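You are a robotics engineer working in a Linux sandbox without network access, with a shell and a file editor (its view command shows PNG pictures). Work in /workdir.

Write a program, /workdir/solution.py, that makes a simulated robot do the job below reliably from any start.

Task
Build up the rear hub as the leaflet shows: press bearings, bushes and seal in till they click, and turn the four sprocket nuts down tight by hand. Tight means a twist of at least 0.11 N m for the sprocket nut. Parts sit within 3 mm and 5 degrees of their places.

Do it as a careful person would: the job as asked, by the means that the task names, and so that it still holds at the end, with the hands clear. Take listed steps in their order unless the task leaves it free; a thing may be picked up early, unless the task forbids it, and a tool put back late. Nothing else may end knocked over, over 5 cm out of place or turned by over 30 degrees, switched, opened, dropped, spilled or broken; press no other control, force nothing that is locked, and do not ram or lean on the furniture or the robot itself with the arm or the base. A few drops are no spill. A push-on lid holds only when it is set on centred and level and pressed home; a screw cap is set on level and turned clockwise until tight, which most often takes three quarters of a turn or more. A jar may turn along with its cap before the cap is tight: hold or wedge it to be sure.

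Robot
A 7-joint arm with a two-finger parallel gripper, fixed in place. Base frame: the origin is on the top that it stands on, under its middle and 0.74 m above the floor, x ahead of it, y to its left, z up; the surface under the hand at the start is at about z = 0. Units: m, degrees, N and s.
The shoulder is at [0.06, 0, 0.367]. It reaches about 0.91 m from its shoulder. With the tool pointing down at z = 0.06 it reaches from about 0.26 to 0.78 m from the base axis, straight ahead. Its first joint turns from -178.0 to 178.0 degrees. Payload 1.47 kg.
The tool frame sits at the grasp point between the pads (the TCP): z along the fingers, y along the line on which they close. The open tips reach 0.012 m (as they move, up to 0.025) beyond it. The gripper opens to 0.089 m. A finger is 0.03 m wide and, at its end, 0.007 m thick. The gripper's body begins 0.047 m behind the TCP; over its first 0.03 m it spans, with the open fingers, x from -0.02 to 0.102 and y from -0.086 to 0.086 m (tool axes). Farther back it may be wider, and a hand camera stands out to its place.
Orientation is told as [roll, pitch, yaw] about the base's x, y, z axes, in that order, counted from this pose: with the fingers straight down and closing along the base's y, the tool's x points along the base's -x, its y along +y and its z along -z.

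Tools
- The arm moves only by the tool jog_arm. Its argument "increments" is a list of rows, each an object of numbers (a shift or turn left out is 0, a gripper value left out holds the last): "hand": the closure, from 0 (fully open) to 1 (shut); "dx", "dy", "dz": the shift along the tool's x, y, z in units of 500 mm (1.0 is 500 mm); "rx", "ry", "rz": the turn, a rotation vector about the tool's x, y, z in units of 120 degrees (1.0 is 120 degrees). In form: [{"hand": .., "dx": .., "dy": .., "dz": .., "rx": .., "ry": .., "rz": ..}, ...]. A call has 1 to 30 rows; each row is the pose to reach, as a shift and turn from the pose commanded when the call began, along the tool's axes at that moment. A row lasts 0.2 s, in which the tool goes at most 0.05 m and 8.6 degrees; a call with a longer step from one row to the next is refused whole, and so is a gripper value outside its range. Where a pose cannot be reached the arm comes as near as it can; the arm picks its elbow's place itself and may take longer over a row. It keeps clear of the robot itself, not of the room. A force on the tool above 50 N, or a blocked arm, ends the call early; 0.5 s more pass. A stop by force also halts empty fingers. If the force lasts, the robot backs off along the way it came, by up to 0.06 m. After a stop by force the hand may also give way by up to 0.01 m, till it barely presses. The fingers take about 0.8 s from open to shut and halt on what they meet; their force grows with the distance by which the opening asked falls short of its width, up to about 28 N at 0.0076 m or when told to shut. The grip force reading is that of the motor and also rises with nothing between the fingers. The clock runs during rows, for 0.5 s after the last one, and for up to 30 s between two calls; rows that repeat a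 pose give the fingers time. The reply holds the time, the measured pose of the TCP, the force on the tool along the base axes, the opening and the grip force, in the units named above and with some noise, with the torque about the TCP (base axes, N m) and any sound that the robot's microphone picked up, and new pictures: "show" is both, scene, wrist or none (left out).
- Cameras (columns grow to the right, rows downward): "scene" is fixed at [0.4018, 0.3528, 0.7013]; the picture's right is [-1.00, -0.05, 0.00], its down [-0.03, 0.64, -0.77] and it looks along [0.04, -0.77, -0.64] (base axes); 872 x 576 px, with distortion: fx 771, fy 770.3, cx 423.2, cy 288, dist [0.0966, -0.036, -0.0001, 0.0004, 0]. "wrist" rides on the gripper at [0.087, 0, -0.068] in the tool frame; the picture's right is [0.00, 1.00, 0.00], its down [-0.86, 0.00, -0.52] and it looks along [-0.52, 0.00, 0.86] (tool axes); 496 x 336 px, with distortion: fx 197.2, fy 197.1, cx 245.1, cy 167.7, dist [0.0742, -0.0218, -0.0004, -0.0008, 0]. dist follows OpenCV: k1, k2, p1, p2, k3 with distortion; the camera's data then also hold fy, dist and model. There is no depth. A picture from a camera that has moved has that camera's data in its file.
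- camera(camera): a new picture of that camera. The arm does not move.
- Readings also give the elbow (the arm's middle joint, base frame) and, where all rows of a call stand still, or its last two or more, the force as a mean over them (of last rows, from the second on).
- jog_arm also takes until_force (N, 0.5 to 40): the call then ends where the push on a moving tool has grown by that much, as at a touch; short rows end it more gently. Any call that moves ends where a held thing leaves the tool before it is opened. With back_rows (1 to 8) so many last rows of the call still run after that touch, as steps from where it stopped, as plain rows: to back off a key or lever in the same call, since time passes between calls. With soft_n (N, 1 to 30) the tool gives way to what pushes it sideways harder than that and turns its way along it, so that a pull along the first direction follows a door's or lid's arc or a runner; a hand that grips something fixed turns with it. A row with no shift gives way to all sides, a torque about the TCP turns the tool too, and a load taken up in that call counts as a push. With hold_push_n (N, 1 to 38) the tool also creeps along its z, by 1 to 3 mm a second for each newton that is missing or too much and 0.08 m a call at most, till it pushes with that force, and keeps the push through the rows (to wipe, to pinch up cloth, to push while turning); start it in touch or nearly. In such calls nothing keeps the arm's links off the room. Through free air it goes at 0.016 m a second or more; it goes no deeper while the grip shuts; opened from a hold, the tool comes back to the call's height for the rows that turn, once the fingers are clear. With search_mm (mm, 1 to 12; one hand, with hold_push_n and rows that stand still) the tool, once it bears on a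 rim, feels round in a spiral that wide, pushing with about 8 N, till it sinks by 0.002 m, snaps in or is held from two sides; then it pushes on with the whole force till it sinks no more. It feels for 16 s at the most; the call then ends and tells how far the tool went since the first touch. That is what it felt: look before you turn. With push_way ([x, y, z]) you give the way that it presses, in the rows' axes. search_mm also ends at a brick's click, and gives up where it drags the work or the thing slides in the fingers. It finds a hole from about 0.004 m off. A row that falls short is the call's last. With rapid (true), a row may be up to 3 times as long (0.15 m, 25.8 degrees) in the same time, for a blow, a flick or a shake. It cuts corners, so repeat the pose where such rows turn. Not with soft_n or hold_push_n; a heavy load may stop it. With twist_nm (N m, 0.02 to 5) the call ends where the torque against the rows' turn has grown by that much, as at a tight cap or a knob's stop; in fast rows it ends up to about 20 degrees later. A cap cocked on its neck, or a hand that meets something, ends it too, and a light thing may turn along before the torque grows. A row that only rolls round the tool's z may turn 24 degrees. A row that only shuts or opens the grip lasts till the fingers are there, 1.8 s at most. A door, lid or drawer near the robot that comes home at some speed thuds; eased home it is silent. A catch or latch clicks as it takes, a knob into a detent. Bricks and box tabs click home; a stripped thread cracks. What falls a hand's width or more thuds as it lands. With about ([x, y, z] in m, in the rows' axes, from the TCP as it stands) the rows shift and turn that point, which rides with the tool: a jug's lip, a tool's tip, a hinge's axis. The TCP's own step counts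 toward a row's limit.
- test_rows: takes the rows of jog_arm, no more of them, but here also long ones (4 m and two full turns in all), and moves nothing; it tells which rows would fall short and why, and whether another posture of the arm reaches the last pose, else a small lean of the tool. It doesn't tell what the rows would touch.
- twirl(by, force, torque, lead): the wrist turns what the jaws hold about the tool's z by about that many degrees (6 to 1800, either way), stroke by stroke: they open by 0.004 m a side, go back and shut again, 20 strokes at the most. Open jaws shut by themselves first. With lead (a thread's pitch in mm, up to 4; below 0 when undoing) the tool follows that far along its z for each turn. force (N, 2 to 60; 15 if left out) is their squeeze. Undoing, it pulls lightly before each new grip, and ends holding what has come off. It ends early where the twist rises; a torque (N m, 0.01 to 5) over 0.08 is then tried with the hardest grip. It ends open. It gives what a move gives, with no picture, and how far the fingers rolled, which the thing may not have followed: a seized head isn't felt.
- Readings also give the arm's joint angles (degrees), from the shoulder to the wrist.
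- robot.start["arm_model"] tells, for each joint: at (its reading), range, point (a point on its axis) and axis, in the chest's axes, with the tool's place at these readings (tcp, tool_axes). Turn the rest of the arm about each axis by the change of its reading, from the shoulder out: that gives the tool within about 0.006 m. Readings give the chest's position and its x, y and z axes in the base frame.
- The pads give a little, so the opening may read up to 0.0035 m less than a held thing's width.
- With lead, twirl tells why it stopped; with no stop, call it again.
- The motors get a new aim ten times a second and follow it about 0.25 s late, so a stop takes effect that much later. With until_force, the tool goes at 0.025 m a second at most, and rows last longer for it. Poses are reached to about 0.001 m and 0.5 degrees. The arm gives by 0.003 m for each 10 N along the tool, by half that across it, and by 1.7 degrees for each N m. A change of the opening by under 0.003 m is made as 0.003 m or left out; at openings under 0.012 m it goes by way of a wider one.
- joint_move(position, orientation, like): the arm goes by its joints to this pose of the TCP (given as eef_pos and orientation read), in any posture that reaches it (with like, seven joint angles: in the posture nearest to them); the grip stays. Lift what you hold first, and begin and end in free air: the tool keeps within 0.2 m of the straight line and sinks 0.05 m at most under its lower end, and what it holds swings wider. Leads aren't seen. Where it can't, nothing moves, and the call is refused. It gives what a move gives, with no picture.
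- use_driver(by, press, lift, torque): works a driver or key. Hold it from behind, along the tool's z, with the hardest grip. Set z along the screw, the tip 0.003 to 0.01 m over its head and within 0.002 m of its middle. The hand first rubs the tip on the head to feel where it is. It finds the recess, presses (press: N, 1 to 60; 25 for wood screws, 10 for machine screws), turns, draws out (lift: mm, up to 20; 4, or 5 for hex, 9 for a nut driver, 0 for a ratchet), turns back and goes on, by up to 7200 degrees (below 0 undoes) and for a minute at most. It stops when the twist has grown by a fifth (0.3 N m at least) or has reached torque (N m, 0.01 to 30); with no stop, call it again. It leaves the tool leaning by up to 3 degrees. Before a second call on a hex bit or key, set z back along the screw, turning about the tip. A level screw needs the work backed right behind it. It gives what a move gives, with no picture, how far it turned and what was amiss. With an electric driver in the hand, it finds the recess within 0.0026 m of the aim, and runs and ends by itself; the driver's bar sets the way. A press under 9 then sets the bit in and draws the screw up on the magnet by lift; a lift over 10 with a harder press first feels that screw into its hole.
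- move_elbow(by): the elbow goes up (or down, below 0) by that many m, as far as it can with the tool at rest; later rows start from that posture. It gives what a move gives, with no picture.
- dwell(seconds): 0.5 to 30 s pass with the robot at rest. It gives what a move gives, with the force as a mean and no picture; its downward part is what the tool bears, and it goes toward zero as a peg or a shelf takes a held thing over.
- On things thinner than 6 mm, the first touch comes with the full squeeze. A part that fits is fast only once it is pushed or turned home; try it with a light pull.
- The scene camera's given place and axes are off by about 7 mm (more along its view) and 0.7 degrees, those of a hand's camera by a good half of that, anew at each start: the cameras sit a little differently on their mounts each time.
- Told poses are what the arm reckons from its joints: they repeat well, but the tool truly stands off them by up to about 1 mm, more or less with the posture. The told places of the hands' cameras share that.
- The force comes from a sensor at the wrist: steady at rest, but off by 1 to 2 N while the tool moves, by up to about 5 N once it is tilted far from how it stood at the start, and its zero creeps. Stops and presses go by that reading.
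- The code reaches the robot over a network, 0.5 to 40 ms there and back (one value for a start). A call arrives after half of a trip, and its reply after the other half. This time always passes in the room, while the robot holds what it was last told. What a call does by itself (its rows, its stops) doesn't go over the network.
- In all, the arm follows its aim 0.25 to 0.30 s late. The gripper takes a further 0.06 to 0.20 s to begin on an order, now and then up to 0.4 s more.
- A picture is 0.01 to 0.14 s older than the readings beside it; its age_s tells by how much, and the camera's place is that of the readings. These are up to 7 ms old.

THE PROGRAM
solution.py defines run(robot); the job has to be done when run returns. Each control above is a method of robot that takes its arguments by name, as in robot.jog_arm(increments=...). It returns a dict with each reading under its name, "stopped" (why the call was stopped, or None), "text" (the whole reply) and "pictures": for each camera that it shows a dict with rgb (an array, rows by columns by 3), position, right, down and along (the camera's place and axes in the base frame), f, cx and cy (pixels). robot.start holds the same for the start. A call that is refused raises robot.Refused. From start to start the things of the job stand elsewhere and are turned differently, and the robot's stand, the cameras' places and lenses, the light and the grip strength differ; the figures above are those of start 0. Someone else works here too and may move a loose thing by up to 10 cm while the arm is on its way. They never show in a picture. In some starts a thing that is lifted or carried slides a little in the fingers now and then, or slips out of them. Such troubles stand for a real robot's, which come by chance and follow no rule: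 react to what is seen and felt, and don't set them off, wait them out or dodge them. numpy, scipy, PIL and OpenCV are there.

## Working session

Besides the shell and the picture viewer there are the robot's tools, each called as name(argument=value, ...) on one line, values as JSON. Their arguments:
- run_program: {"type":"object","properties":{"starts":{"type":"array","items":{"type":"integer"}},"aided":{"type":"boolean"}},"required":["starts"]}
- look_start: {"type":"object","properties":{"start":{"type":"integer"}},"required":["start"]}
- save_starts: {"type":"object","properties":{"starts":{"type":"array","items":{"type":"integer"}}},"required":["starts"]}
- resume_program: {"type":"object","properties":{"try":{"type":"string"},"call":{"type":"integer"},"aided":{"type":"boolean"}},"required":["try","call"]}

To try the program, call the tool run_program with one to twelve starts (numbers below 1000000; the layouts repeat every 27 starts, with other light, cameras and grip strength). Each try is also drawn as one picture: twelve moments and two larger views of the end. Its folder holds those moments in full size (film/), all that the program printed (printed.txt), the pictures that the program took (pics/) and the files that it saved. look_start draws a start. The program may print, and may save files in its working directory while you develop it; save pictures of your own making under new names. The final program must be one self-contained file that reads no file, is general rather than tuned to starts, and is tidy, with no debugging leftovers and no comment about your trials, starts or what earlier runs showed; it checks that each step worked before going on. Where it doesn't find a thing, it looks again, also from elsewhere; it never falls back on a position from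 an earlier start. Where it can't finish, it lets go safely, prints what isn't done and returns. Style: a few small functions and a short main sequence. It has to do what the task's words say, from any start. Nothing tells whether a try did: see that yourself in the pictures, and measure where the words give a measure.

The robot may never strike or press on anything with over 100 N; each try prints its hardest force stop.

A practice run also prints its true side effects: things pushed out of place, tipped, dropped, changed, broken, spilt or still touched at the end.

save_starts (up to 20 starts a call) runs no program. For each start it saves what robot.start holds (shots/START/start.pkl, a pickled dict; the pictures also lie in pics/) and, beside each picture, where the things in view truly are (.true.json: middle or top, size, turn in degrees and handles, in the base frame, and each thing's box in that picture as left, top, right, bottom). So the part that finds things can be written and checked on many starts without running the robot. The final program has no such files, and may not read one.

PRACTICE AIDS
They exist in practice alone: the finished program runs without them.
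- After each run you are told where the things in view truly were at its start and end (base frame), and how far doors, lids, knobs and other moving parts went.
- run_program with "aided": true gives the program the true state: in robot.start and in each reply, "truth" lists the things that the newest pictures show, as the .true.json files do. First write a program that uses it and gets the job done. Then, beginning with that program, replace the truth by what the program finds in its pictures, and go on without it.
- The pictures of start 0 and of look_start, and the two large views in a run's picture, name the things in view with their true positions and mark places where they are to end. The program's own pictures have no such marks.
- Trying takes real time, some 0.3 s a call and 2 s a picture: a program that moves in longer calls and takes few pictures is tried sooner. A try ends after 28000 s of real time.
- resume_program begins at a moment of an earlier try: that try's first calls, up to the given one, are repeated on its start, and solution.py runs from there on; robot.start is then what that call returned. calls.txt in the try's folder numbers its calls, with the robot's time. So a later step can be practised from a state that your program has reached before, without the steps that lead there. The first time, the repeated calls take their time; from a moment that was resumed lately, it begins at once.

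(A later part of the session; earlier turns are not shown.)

run_program(starts=[148,149,150,151,152,153,154,155,156,157,158,159])

```text
start 148: the program ran to its end; ended at 1365 s after 466 calls; force stops 0; side effects: none; picture: runs/045_start148/film.png
truly, at the start (base frame, m): rear hub middle [0.388, -0.318, 0.056], turned 51.0 degrees; dark spacer tube middle [0.168, -0.419, 0.043], turned -178.0 degrees; sprocket carrier middle [0.491, -0.452, 0.043], turned -46.0 degrees; short axle collar middle [0.196, -0.47, 0.03], turned 143.0 degrees; gold chain sprocket middle [0.17, -0.157, 0.035], turned -46.0 degrees; orange wheel bearing middle [0.295, -0.478, 0.024], turned 132.0 degrees; rubber drive bush middle [0.242, -0.492, 0.028], turned 41.0 degrees; rubber drive bush middle [0.307, -0.54, 0.028], turned -46.0 degrees; rubber drive bush middle [0.321, -0.581, 0.028], turned -54.0 degrees; rubber drive bush middle [0.405, -0.672, 0.028], turned 3.0 degrees; blue carrier bearing middle [0.387, -0.525, 0.025], turned -46.0 degrees; brown dust seal middle [0.513, -0.586, 0.015], turned -91.0 degrees; sprocket nut middle [-0.017, -0.276, 0.009], turned 131.0 degrees; sprocket nut middle [0.052, -0.268, 0.024], turned -46.0 degrees; sprocket nut middle [0.091, -0.309, 0.024], turned -46.0 degrees; sprocket nut middle [0.107, -0.374, 0.024], turned 102.0 degrees
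truly, at the end (base frame, m): rear hub middle [0.388, -0.318, 0.056], turned 51.0 degrees; sprocket carrier middle [0.388, -0.318, 0.104], turned -39.0 degrees; short axle collar middle [0.388, -0.318, 0.124], turned 173.0 degrees; gold chain sprocket middle [0.388, -0.317, 0.112], turned 51.0 degrees; blue carrier bearing middle [0.388, -0.318, 0.105], turned -33.0 degrees; brown dust seal middle [0.388, -0.318, 0.116], turned -87.0 degrees; sprocket nut middle [0.393, -0.37, 0.121], turned -116.0 degrees; sprocket nut middle [0.336, -0.323, 0.121], turned -31.0 degrees; sprocket nut middle [0.382, -0.266, 0.121], turned -90.0 degrees; sprocket nut middle [0.439, -0.313, 0.121], turned 124.0 degrees; hub parts board middle [0.284, -0.347, 0.016], turned -46.0 degrees; hub leaflet middle [0.563, -0.17, 0.133], turned -43.0 degrees
The hub is built.

start 149: the program ran to its end; ended at 1417 s after 469 calls; force stops 0; side effects: none; picture: runs/045_start149/film.png
truly, at the start (base frame, m): rear hub middle [0.527, 0.051, 0.056], turned 21.0 degrees; dark spacer tube middle [0.394, -0.145, 0.043], turned -34.0 degrees; sprocket carrier middle [0.77, 0.031, 0.043], turned 0.0 degrees; short axle collar middle [0.59, -0.221, 0.014], turned 0.0 degrees; gold chain sprocket middle [0.335, 0.006, 0.035], turned 0.0 degrees; orange wheel bearing middle [0.686, -0.109, 0.024], turned 60.0 degrees; rubber drive bush middle [0.566, -0.142, 0.028], turned 21.0 degrees; rubber drive bush middle [0.676, -0.217, 0.01], turned -126.0 degrees; rubber drive bush middle [0.765, -0.162, 0.028], turned 0.0 degrees; rubber drive bush middle [0.856, -0.156, 0.028], turned -105.0 degrees; blue carrier bearing middle [0.75, -0.094, 0.025], turned 0.0 degrees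; brown dust seal middle [0.828, -0.094, 0.022], turned 0.0 degrees; sprocket nut middle [0.275, -0.156, 0.024], turned 0.0 degrees; sprocket nut middle [0.332, -0.156, 0.024], turned 0.0 degrees; sprocket nut middle [0.376, -0.197, 0.024], turned 100.0 degrees; sprocket nut middle [0.507, -0.182, 0.024], turned 144.0 degrees
truly, at the end (base frame, m): rear hub middle [0.527, 0.051, 0.056], turned 21.0 degrees; sprocket carrier middle [0.527, 0.051, 0.104], turned 21.0 degrees; short axle collar middle [0.526, 0.051, 0.124], turned 82.0 degrees; gold chain sprocket middle [0.527, 0.051, 0.112], turned -69.0 degrees; blue carrier bearing middle [0.527, 0.051, 0.105], turned 12.0 degrees; brown dust seal middle [0.527, 0.051, 0.116], turned 11.0 degrees; sprocket nut middle [0.574, 0.03, 0.121], turned 16.0 degrees; sprocket nut middle [0.506, 0.003, 0.121], turned 18.0 degrees; sprocket nut middle [0.479, 0.072, 0.121], turned 121.0 degrees; sprocket nut middle [0.548, 0.098, 0.121], turned 126.0 degrees; hub parts board middle [0.55, -0.044, 0.016], turned 0.0 degrees; hub leaflet middle [0.583, 0.273, 0.133], turned 0.0 degrees
The hub is built.

start 150: the program ran to its end; ended at 1432 s after 510 calls; force stops 0; side effects: none; picture: runs/045_start150/film.png
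truly, at the start (base frame, m): rear hub middle [0.444, -0.301, 0.056], turned -51.0 degrees; dark spacer tube middle [0.345, -0.563, 0.025], turned -40.0 degrees; sprocket carrier middle [0.574, -0.44, 0.043], turned -45.0 degrees; short axle collar middle [0.107, -0.32, 0.012], turned -48.0 degrees; gold chain sprocket middle [0.251, -0.148, 0.035], turned -45.0 degrees; orange wheel bearing middle [0.385, -0.425, 0.024], turned -156.0 degrees; rubber drive bush middle [0.324, -0.478, 0.028], turned -16.0 degrees; rubber drive bush middle [0.391, -0.529, 0.028], turned -45.0 degrees; rubber drive bush middle [0.416, -0.577, 0.028], turned -138.0 degrees; rubber drive bush middle [0.513, -0.674, 0.01], turned 150.0 degrees; blue carrier bearing middle [0.451, -0.508, 0.025], turned 105.0 degrees; brown dust seal middle [0.589, -0.606, 0.004], turned -107.0 degrees; sprocket nut middle [0.094, -0.218, 0.024], turned -45.0 degrees; sprocket nut middle [0.134, -0.259, 0.024], turned -45.0 degrees; sprocket nut middle [0.174, -0.3, 0.024], turned -45.0 degrees; sprocket nut middle [0.186, -0.341, 0.024], turned 42.0 degrees
truly, at the end (base frame, m): rear hub middle [0.445, -0.301, 0.056], turned -52.0 degrees; sprocket carrier middle [0.445, -0.301, 0.104], turned -51.0 degrees; short axle collar middle [0.445, -0.301, 0.124], turned 56.0 degrees; gold chain sprocket middle [0.445, -0.301, 0.112], turned -141.0 degrees; blue carrier bearing middle [0.445, -0.301, 0.105], turned 117.0 degrees; brown dust seal middle [0.445, -0.301, 0.116], turned -93.0 degrees; sprocket nut middle [0.439, -0.353, 0.121], turned -26.0 degrees; sprocket nut middle [0.496, -0.307, 0.121], turned -24.0 degrees; sprocket nut middle [0.393, -0.295, 0.121], turned -26.0 degrees; sprocket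 nut middle [0.45, -0.249, 0.121], turned 58.0 degrees; hub parts board middle [0.367, -0.336, 0.016], turned -45.0 degrees; hub leaflet middle [0.543, -0.103, 0.133], turned -43.0 degrees
Trying again: the blue bearing is not square in its bore
Trying again: the fingers missed the sprocket nut
The hub is built.

start 151: the program ran to its end; ended at 1366 s after 481 calls; force stops 0; side effects: none; picture: runs/045_start151/film.png
truly, at the start (base frame, m): rear hub middle [0.515, -0.261, 0.056], turned -138.0 degrees; dark spacer tube middle [0.222, -0.301, 0.043], turned -92.0 degrees; sprocket carrier middle [0.63, -0.378, 0.043], turned -44.0 degrees; short axle collar middle [0.33, -0.328, 0.03], turned 143.0 degrees; gold chain sprocket middle [0.299, -0.095, 0.035], turned -44.0 degrees; orange wheel bearing middle [0.475, -0.402, 0.024], turned -44.0 degrees; rubber drive bush middle [0.406, -0.431, 0.028], turned -44.0 degrees; rubber drive bush middle [0.412, -0.493, 0.028], turned 38.0 degrees; rubber drive bush middle [0.493, -0.514, 0.028], turned -44.0 degrees; rubber drive bush middle [0.54, -0.628, 0.012], turned -163.0 degrees; blue carrier bearing middle [0.529, -0.454, 0.025], turned -44.0 degrees; brown dust seal middle [0.602, -0.497, 0.022], turned -148.0 degrees; sprocket nut middle [0.188, -0.153, 0.024], turned 47.0 degrees; sprocket nut middle [0.185, -0.256, 0.024], turned -138.0 degrees; sprocket nut middle [0.225, -0.239, 0.024], turned 128.0 degrees; sprocket nut middle [0.278, -0.348, 0.024], turned -158.0 degrees
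truly, at the end (base frame, m): rear hub middle [0.515, -0.262, 0.056], turned -138.0 degrees; sprocket carrier middle [0.515, -0.262, 0.104], turned -49.0 degrees; short axle collar middle [0.515, -0.262, 0.124], turned 165.0 degrees; gold chain sprocket middle [0.515, -0.262, 0.112], turned -138.0 degrees; blue carrier bearing middle [0.515, -0.262, 0.105], turned -31.0 degrees; brown dust seal middle [0.515, -0.262, 0.116], turned -132.0 degrees; sprocket nut middle [0.567, -0.265, 0.121], turned 42.0 degrees; sprocket nut middle [0.512, -0.314, 0.121], turned -137.0 degrees; sprocket nut middle [0.463, -0.258, 0.121], turned 135.0 degrees; sprocket nut middle [0.518, -0.21, 0.121], turned -138.0 degrees; hub parts board middle [0.42, -0.28, 0.016], turned -44.0 degrees; hub leaflet middle [0.686, -0.08, 0.133], turned -32.0 degrees
The hub is built.

start 152: the program ran to its end; ended at 1455 s after 494 calls; force stops 0; side effects: none; picture: runs/045_start152/film.png
truly, at the start (base frame, m): rear hub middle [0.393, -0.314, 0.056], turned -45.0 degrees; dark spacer tube middle [0.439, -0.583, 0.043], turned -178.0 degrees; sprocket carrier middle [0.566, -0.452, 0.043], turned -45.0 degrees; short axle collar middle [0.31, -0.523, 0.03], turned 48.0 degrees; gold chain sprocket middle [0.241, -0.162, 0.035], turned -45.0 degrees; orange wheel bearing middle [0.411, -0.473, 0.024], turned -45.0 degrees; rubber drive bush middle [0.346, -0.465, 0.028], turned -81.0 degrees; rubber drive bush middle [0.368, -0.528, 0.028], turned 127.0 degrees; rubber drive bush middle [0.392, -0.606, 0.028], turned -104.0 degrees; rubber drive bush middle [0.513, -0.67, 0.01], turned 35.0 degrees; blue carrier bearing middle [0.464, -0.526, 0.025],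 turned -45.0 degrees; brown dust seal middle [0.547, -0.592, 0.022], turned -78.0 degrees; sprocket nut middle [0.052, -0.28, 0.009], turned -84.0 degrees; sprocket nut middle [0.167, -0.307, 0.024], turned 21.0 degrees; sprocket nut middle [0.115, -0.381, 0.006], turned -108.0 degrees; sprocket nut middle [0.205, -0.355, 0.024], turned -45.0 degrees
truly, at the end (base frame, m): rear hub middle [0.393, -0.314, 0.056], turned -45.0 degrees; sprocket carrier middle [0.393, -0.314, 0.104], turned -45.0 degrees; short axle collar middle [0.393, -0.314, 0.124], turned 69.0 degrees; gold chain sprocket middle [0.393, -0.314, 0.112], turned -135.0 degrees; blue carrier bearing middle [0.393, -0.314, 0.105], turned -36.0 degrees; brown dust seal middle [0.393, -0.314, 0.116], turned -68.0 degrees; sprocket nut middle [0.445, -0.314, 0.121], turned -124.0 degrees; sprocket nut middle [0.341, -0.314, 0.121], turned 27.0 degrees; sprocket nut middle [0.393, -0.366, 0.121], turned -153.0 degrees; sprocket nut middle [0.393, -0.262, 0.121], turned -29.0 degrees; hub parts board middle [0.358, -0.349, 0.016], turned -45.0 degrees; hub leaflet middle [0.592, -0.133, 0.133], turned -54.0 degrees
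Trying again: the fingers missed the drive bush
The hub is built.

start 153: the program ran to its end; ended at 1444 s after 493 calls; force stops 0; side effects: none; picture: runs/045_start153/film.png
truly, at the start (base frame, m): rear hub middle [0.432, -0.335, 0.056], turned -43.0 degrees; dark spacer tube middle [0.228, -0.403, 0.043], turned -156.0 degrees; sprocket carrier middle [0.61, -0.467, 0.043], turned -43.0 degrees; short axle collar middle [0.143, -0.401, 0.014], turned -42.0 degrees; gold chain sprocket middle [0.275, -0.189, 0.035], turned -43.0 degrees; orange wheel bearing middle [0.396, -0.459, 0.024], turned 50.0 degrees; rubber drive bush middle [0.3, -0.525, 0.01], turned -112.0 degrees; rubber drive bush middle [0.354, -0.542, 0.028], turned -138.0 degrees; rubber drive bush middle [0.474, -0.583, 0.028], turned -62.0 degrees; rubber drive bush middle [0.544, -0.679, 0.028], turned -57.0 degrees; blue carrier bearing middle [0.51, -0.545, 0.025], turned -43.0 degrees; brown dust seal middle [0.596, -0.636, 0.019], turned -170.0 degrees; sprocket nut middle [0.12, -0.266, 0.024], turned -43.0 degrees; sprocket nut middle [0.164, -0.327, 0.024], turned 33.0 degrees; sprocket nut middle [0.204, -0.344, 0.024], turned -43.0 degrees; sprocket nut middle [0.256, -0.45, 0.024], turned 115.0 degrees
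truly, at the end (base frame, m): rear hub middle [0.432, -0.335, 0.056], turned -43.0 degrees; sprocket carrier middle [0.432, -0.335, 0.104], turned -44.0 degrees; short axle collar middle [0.432, -0.335, 0.124], turned -147.0 degrees; gold chain sprocket middle [0.432, -0.336, 0.112], turned -133.0 degrees; blue carrier bearing middle [0.432, -0.335, 0.105], turned -35.0 degrees; brown dust seal middle [0.432, -0.335, 0.116], turned -41.0 degrees; sprocket nut middle [0.433, -0.387, 0.121], turned -31.0 degrees; sprocket nut middle [0.38, -0.337, 0.121], turned 30.0 degrees; sprocket nut middle [0.431, -0.283, 0.121], turned -28.0 degrees; sprocket nut middle [0.484, -0.334, 0.121], turned 122.0 degrees; hub parts board middle [0.398, -0.372, 0.016], turned -43.0 degrees; hub leaflet middle [0.635, -0.171, 0.133], turned -49.0 degrees
Trying again: the fingers missed the dust seal
The hub is built.

start 154: the program ran to its end; ended at 1521 s after 550 calls; force stops 0; side effects: none; picture: runs/045_start154/film.png
truly, at the start (base frame, m): rear hub middle [0.464, -0.243, 0.056], turned -45.0 degrees; dark spacer tube middle [0.297, -0.301, 0.043], turned 130.0 degrees; sprocket carrier middle [0.637, -0.381, 0.043], turned -45.0 degrees; short axle collar middle [0.158, -0.273, 0.014], turned -45.0 degrees; gold chain sprocket middle [0.312, -0.091, 0.035], turned -45.0 degrees; orange wheel bearing middle [0.482, -0.402, 0.024], turned -45.0 degrees; rubber drive bush middle [0.43, -0.382, 0.028], turned -24.0 degrees; rubber drive bush middle [0.438, -0.503, 0.028], turned 81.0 degrees; rubber drive bush middle [0.497, -0.514, 0.028], turned -45.0 degrees; rubber drive bush middle [0.597, -0.59, 0.01], turned -176.0 degrees; blue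 carrier bearing middle [0.535, -0.455, 0.025], turned -45.0 degrees; brown dust seal middle [0.59, -0.511, 0.022], turned -45.0 degrees; sprocket nut middle [0.209, -0.156, 0.024], turned 109.0 degrees; sprocket nut middle [0.195, -0.204, 0.024], turned -45.0 degrees; sprocket nut middle [0.233, -0.267, 0.024], turned -25.0 degrees; sprocket nut middle [0.245, -0.315, 0.024], turned 24.0 degrees
truly, at the end (base frame, m): rear hub middle [0.464, -0.243, 0.056], turned -45.0 degrees; sprocket carrier middle [0.464, -0.243, 0.104], turned -45.0 degrees; short axle collar middle [0.465, -0.243, 0.124], turned 138.0 degrees; gold chain sprocket middle [0.465, -0.244, 0.112], turned -135.0 degrees; blue carrier bearing middle [0.464, -0.243, 0.105], turned -6.0 degrees; brown dust seal middle [0.464, -0.243, 0.116], turned -31.0 degrees; sprocket nut middle [0.516, -0.243, 0.121], turned 103.0 degrees; sprocket nut middle [0.464, -0.295, 0.121], turned -34.0 degrees; sprocket nut middle [0.412, -0.243, 0.121], turned -18.0 degrees; sprocket nut middle [0.464, -0.191, 0.121], turned 41.0 degrees; hub parts board middle [0.429, -0.279, 0.016], turned -45.0 degrees; hub leaflet middle [0.671, -0.094, 0.133], turned -51.0 degrees
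Trying again: the part slipped in the fingers
Trying again: the blue bearing is not where it was
Trying again: the blue bearing is not square in its bore
Trying again: the part slipped in the fingers
The hub is built.

start 155: the program ran to its end; ended at 1484 s after 548 calls; force stops 0; side effects: none; picture: runs/045_start155/film.png
truly, at the start (base frame, m): rear hub middle [0.483, 0.087, 0.056], turned -86.0 degrees; dark spacer tube middle [0.567, -0.027, 0.043], turned -20.0 degrees; sprocket carrier middle [0.72, 0.081, 0.043], turned 0.0 degrees; short axle collar middle [0.668, -0.179, 0.014], turned 2.0 degrees; gold chain sprocket middle [0.285, 0.056, 0.035], turned 0.0 degrees; orange wheel bearing middle [0.625, -0.044, 0.024], turned 0.0 degrees; rubber drive bush middle [0.515, -0.139, 0.028], turned 75.0 degrees; rubber drive bush middle [0.568, -0.088, 0.028], turned 32.0 degrees; rubber drive bush middle [0.715, -0.112, 0.028], turned 0.0 degrees; rubber drive bush middle [0.759, -0.193, 0.01], turned 178.0 degrees; blue carrier bearing middle [0.7, -0.044, 0.025], turned 0.0 degrees; brown dust seal middle [0.796, -0.024, 0.022], turned -167.0 degrees; sprocket nut middle [0.225, -0.106, 0.024], turned 0.0 degrees; sprocket nut middle [0.339, -0.11, 0.024], turned -34.0 degrees; sprocket nut middle [0.365, -0.163, 0.009], turned -176.0 degrees; sprocket nut middle [0.377, -0.105, 0.024], turned 94.0 degrees
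truly, at the end (base frame, m): rear hub middle [0.481, 0.086, 0.056], turned -88.0 degrees; sprocket carrier middle [0.48, 0.086, 0.104], turned 2.0 degrees; short axle collar middle [0.48, 0.085, 0.124], turned 116.0 degrees; gold chain sprocket middle [0.48, 0.085, 0.112], turned -88.0 degrees; blue carrier bearing middle [0.48, 0.086, 0.105], turned 13.0 degrees; brown dust seal middle [0.48, 0.086, 0.116], turned -153.0 degrees; sprocket nut middle [0.445, 0.048, 0.121], turned 24.0 degrees; sprocket nut middle [0.443, 0.121, 0.121], turned -20.0 degrees; sprocket nut middle [0.518, 0.05, 0.121], turned -157.0 degrees; sprocket nut middle [0.516, 0.124, 0.121], turned 109.0 degrees; hub parts board middle [0.5, 0.006, 0.016], turned 0.0 degrees; hub leaflet middle [0.544, 0.329, 0.133], turned 11.0 degrees
Trying again: the orange bearing is not square in its bore
Trying again: there is no clear way for the arm
The hub is built.

start 156: the program ran to its end; ended at 1448 s after 496 calls; force stops 0; side effects: none; picture: runs/045_start156/film.png
truly, at the start (base frame, m): rear hub middle [0.525, -0.147, 0.056], turned -95.0 degrees; dark spacer tube middle [0.423, 0.023, 0.043], turned -62.0 degrees; sprocket carrier middle [0.332, -0.127, 0.043], turned 179.0 degrees; short axle collar middle [0.704, 0.031, 0.03], turned 104.0 degrees; gold chain sprocket middle [0.768, -0.113, 0.035], turned 179.0 degrees; orange wheel bearing middle [0.47, -0.02, 0.024], turned -180.0 degrees; rubber drive bush middle [0.471, 0.048, 0.028], turned 37.0 degrees; rubber drive bush middle [0.406, 0.1, 0.028], turned 27.0 degrees; rubber drive bush middle [0.354, 0.076, 0.028], turned -145.0 degrees; rubber drive bush middle [0.251, 0.077, 0.028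], turned -123.0 degrees; blue carrier bearing middle [0.356, -0.003, 0.025], turned 179.0 degrees; brown dust seal middle [0.243, -0.01, 0.022], turned -86.0 degrees; sprocket nut middle [0.832, 0.047, 0.024], turned 179.0 degrees; sprocket nut middle [0.778, 0.067, 0.024], turned -77.0 degrees; sprocket nut middle [0.693, 0.105, 0.009], turned -2.0 degrees; sprocket nut middle [0.631, 0.076, 0.024], turned -79.0 degrees
truly, at the end (base frame, m): rear hub middle [0.525, -0.147, 0.056], turned -95.0 degrees; sprocket carrier middle [0.525, -0.147, 0.104], turned 175.0 degrees; short axle collar middle [0.525, -0.147, 0.124], turned 85.0 degrees; gold chain sprocket middle [0.525, -0.147, 0.112], turned -95.0 degrees; blue carrier bearing middle [0.525, -0.147, 0.105], turned 166.0 degrees; brown dust seal middle [0.525, -0.147, 0.116], turned -97.0 degrees; sprocket nut middle [0.485, -0.18, 0.121], turned 139.0 degrees; sprocket nut middle [0.492, -0.107, 0.121], turned -64.0 degrees; sprocket nut middle [0.558, -0.187, 0.121], turned -159.0 degrees; sprocket nut middle [0.565, -0.114, 0.121], turned -126.0 degrees; hub parts board middle [0.554, -0.058, 0.016], turned 179.0 degrees; hub leaflet middle [0.502, -0.378, 0.133], turned 173.0 degrees
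Trying again: the orange bearing is not square in its bore
Trying again: the fingers missed the sprocket nut
The hub is built.

start 157: the program ran to its end; ended at 1364 s after 467 calls; force stops 0; side effects: none; picture: runs/045_start157/film.png
truly, at the start (base frame, m): rear hub middle [0.429, -0.233, 0.056], turned -57.0 degrees; dark spacer tube middle [0.305, -0.374, 0.043], turned -46.0 degrees; sprocket carrier middle [0.612, -0.393, 0.043], turned -44.0 degrees; short axle collar middle [0.189, -0.301, 0.03], turned 162.0 degrees; gold chain sprocket middle [0.283, -0.107, 0.035], turned -44.0 degrees; orange wheel bearing middle [0.456, -0.417, 0.024], turned -44.0 degrees; rubber drive bush middle [0.394, -0.392, 0.028], turned 102.0 degrees; rubber drive bush middle [0.375, -0.51, 0.01], turned 38.0 degrees; rubber drive bush middle [0.374, -0.568, 0.012], turned -88.0 degrees; rubber drive bush middle [0.506, -0.569, 0.028], turned -168.0 degrees; blue carrier bearing middle [0.51, -0.469, 0.025], turned -44.0 degrees; brown dust seal middle [0.624, -0.559, 0.004], turned 176.0 degrees; sprocket nut middle [0.127, -0.181, 0.024], turned -44.0 degrees; sprocket nut middle [0.171, -0.233, 0.024], turned 108.0 degrees; sprocket nut middle [0.209, -0.261, 0.024], turned -44.0 degrees; sprocket nut middle [0.249, -0.301, 0.024], turned -44.0 degrees
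truly, at the end (base frame, m): rear hub middle [0.429, -0.233, 0.056], turned -57.0 degrees; sprocket carrier middle [0.429, -0.233, 0.104], turned -57.0 degrees; short axle collar middle [0.429, -0.234, 0.124], turned -164.0 degrees; gold chain sprocket middle [0.429, -0.233, 0.112], turned -147.0 degrees; blue carrier bearing middle [0.429, -0.233, 0.105], turned -34.0 degrees; brown dust seal middle [0.429, -0.233, 0.116], turned -171.0 degrees; sprocket nut middle [0.479, -0.245, 0.121], turned -21.0 degrees; sprocket nut middle [0.418, -0.284, 0.121], turned 122.0 degrees; sprocket nut middle [0.378, -0.222, 0.121], turned -21.0 degrees; sprocket nut middle [0.44, -0.183, 0.121], turned -37.0 degrees; hub parts board middle [0.402, -0.294, 0.016], turned -44.0 degrees; hub leaflet middle [0.633, -0.101, 0.133], turned -41.0 degrees
The hub is built.

start 158: the program ran to its end; ended at 1592 s after 596 calls; force stops 0; side effects: none; picture: runs/045_start158/film.png
truly, at the start (base frame, m): rear hub middle [0.476, 0.104, 0.056], turned -30.0 degrees; dark spacer tube middle [0.552, -0.112, 0.043], turned 127.0 degrees; sprocket carrier middle [0.703, 0.087, 0.043], turned 0.0 degrees; short axle collar middle [0.628, -0.183, 0.014], turned 179.0 degrees; gold chain sprocket middle [0.268, 0.06, 0.035], turned 0.0 degrees; orange wheel bearing middle [0.609, -0.039, 0.024], turned 0.0 degrees; rubber drive bush middle [0.594, -0.088, 0.028], turned 105.0 degrees; rubber drive bush middle [0.639, -0.106, 0.028], turned 0.0 degrees; rubber drive bush middle [0.699, -0.106, 0.028], turned 0.0 degrees; rubber drive bush middle [0.848, -0.09, 0.01], turned 145.0 degrees; blue carrier bearing middle [0.684, -0.038, 0.025], turned 0.0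 degrees; brown dust seal middle [0.864, -0.029, 0.004], turned 124.0 degrees; sprocket nut middle [0.209, -0.103, 0.024], turned 0.0 degrees; sprocket nut middle [0.308, -0.178, 0.006], turned 34.0 degrees; sprocket nut middle [0.323, -0.102, 0.024], turned 0.0 degrees; sprocket nut middle [0.376, -0.13, 0.024], turned -100.0 degrees
truly, at the end (base frame, m): rear hub middle [0.476, 0.104, 0.056], turned -31.0 degrees; sprocket carrier middle [0.476, 0.103, 0.104], turned -31.0 degrees; short axle collar middle [0.477, 0.103, 0.124], turned -152.0 degrees; gold chain sprocket middle [0.476, 0.103, 0.112], turned -121.0 degrees; blue carrier bearing middle [0.476, 0.103, 0.105], turned 16.0 degrees; brown dust seal middle [0.476, 0.103, 0.116], turned 168.0 degrees; sprocket nut middle [0.426, 0.09, 0.121], turned 25.0 degrees; sprocket nut middle [0.489, 0.053, 0.121], turned 56.0 degrees; sprocket nut middle [0.463, 0.154, 0.121], turned 29.0 degrees; sprocket nut middle [0.527, 0.116, 0.121], turned -94.0 degrees; hub parts board middle [0.484, 0.011, 0.016], turned 0.0 degrees; hub leaflet middle [0.5, 0.325, 0.133], turned 0.0 degrees
Trying again: the fingers missed the orange bearing
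Trying again: the part slipped in the fingers
Trying again: the part slipped in the fingers
The hub is built.

start 159: the program ran to its end; ended at 1656 s after 655 calls; force stops 0; side effects: none; picture: runs/045_start159/film.png
truly, at the start (base frame, m): rear hub middle [0.432, -0.303, 0.056], turned 48.0 degrees; dark spacer tube middle [0.238, -0.439, 0.043], turned -67.0 degrees; sprocket carrier middle [0.551, -0.451, 0.043], turned -45.0 degrees; short axle collar middle [0.318, -0.447, 0.03], turned 132.0 degrees; gold chain sprocket middle [0.227, -0.159, 0.035], turned -45.0 degrees; orange wheel bearing middle [0.396, -0.471, 0.024], turned -45.0 degrees; rubber drive bush middle [0.275, -0.492, 0.028], turned -109.0 degrees; rubber drive bush middle [0.341, -0.571, 0.028], turned 8.0 degrees; rubber drive bush middle [0.38, -0.646, 0.012], turned -48.0 degrees; rubber drive bush middle [0.453, -0.626, 0.028], turned -45.0 degrees; blue carrier bearing middle [0.449, -0.524, 0.025], turned -45.0 degrees; brown dust seal middle [0.546, -0.64, 0.004], turned 97.0 degrees; sprocket nut middle [0.07, -0.231, 0.024], turned -45.0 degrees; sprocket nut middle [0.065, -0.335, 0.006], turned 106.0 degrees; sprocket nut middle [0.094, -0.371, 0.006], turned 155.0 degrees; sprocket nut middle [0.18, -0.393, 0.024], turned -137.0 degrees
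truly, at the end (base frame, m): rear hub middle [0.432, -0.303, 0.056], turned 48.0 degrees; sprocket carrier middle [0.432, -0.303, 0.104], turned -42.0 degrees; short axle collar middle [0.432, -0.303, 0.124], turned 154.0 degrees; gold chain sprocket middle [0.432, -0.303, 0.112], turned -132.0 degrees; blue carrier bearing middle [0.432, -0.303, 0.105], turned -34.0 degrees; brown dust seal middle [0.432, -0.303, 0.116], turned 111.0 degrees; sprocket nut middle [0.429, -0.251, 0.121], turned -26.0 degrees; sprocket nut middle [0.435, -0.355, 0.121], turned -110.0 degrees; sprocket nut middle [0.38, -0.306, 0.121], turned -27.0 degrees; sprocket nut middle [0.484, -0.3, 0.121], turned -176.0 degrees; hub parts board middle [0.343, -0.347, 0.016], turned -45.0 degrees; hub leaflet middle [0.599, -0.133, 0.133], turned -34.0 degrees
Trying again: the part slipped in the fingers
Trying again: the orange bearing is not square in its bore
Trying again: the part slipped in the fingers
Trying again: the part slipped in the fingers
Trying again: the part slipped in the fingers
Trying again: the part slipped in the fingers
The hub is built.
```

```bash
cd /workdir/runs; ls 045_start159; ls 045_start159/film; head -5 045_start159/calls.txt | cut -c1-250; grep -n twirl 045_start159/calls.txt | head -5 | cut -c1-300; cmp 045_start159/solution.py ../solution.py && echo same; cat 045_start159/printed.txt
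```

```text
calls.txt
film
film.png
pics
printed.txt
solution.py
00_0s.png
01_53s.png
02_88s.png
03_152s.png
04_213s.png
05_331s.png
06_457s.png
07_666s.png
08_848s.png
09_1074s.png
10_1329s.png
11_1656s.png
1 2.2 s jog_arm
2 5.7 s joint_move
3 5.7 s camera
4 9.8 s joint_move
5 9.8 s camera
421:421 736.3 s twirl
424:424 787.6 s twirl
427:427 847.5 s twirl
430:430 860.7 s twirl
464:464 961.0 s twirl
same
Trying again: the part slipped in the fingers
Trying again: the orange bearing is not square in its bore
Trying again: the part slipped in the fingers
Trying again: the part slipped in the fingers
Trying again: the part slipped in the fingers
Trying again: the part slipped in the fingers
The hub is built.
```

View /workdir/runs/045_start159/film.png

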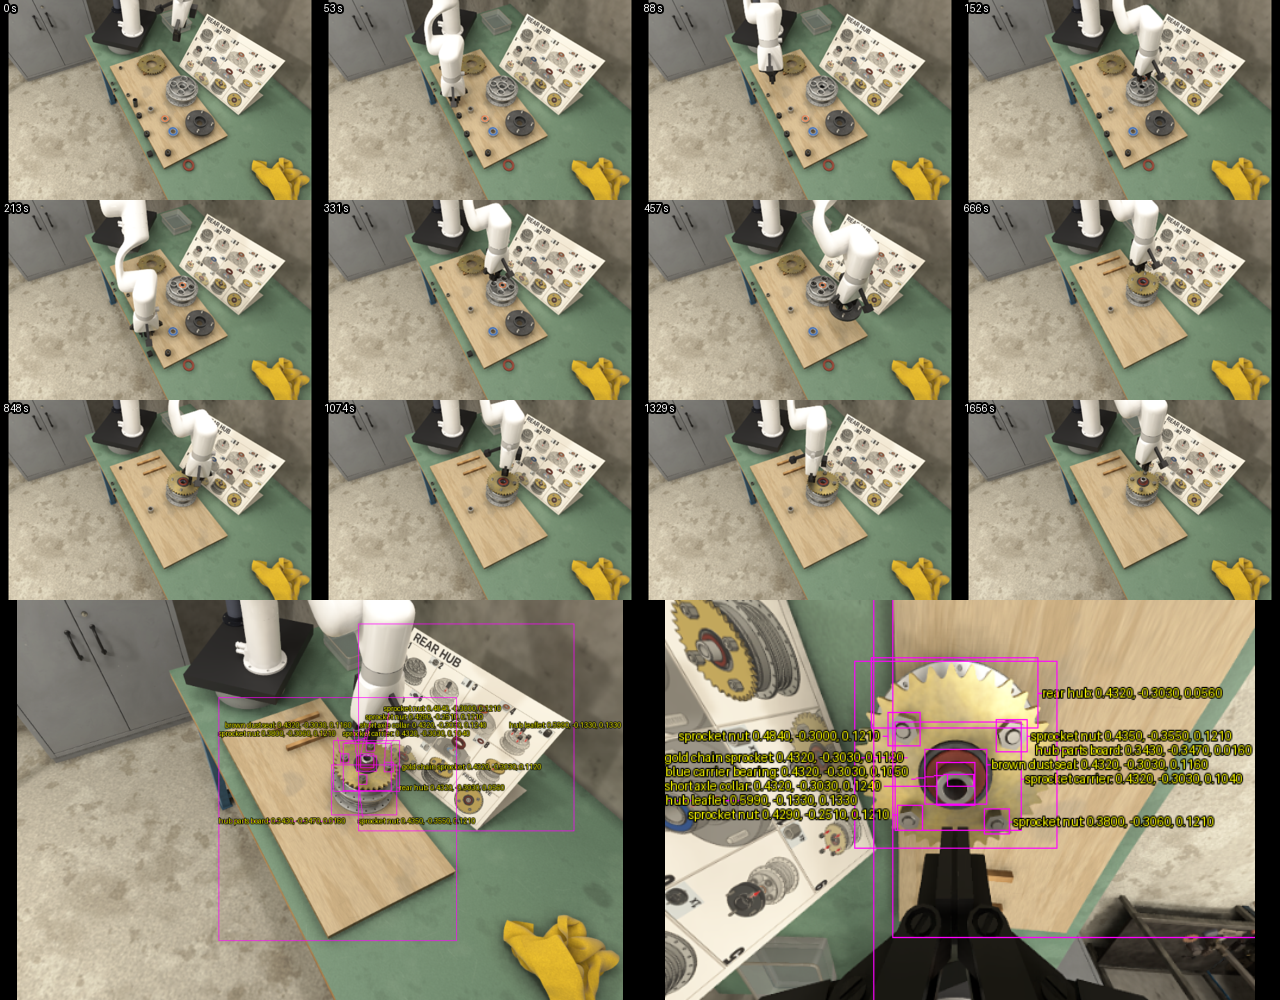

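```bash
cd /workdir/runs; python - <<'EOF'
import cv2,glob,numpy as np
ims=[]
for f in sorted(glob.glob('045_start*/film.png')):
    im=cv2.imread(f)[600:1000,665:1255][30:290,150:430].copy(); cv2.putText(im,f[9:12],(4,20),0,0.7,(255,255,255),2); ims.append(im)
cv2.imwrite('/workdir/dev/o.png',np.vstack([np.hstack(ims[i:i+4]) for i in range(0,12,4)]))
EOF
```

```text
(no output)
```

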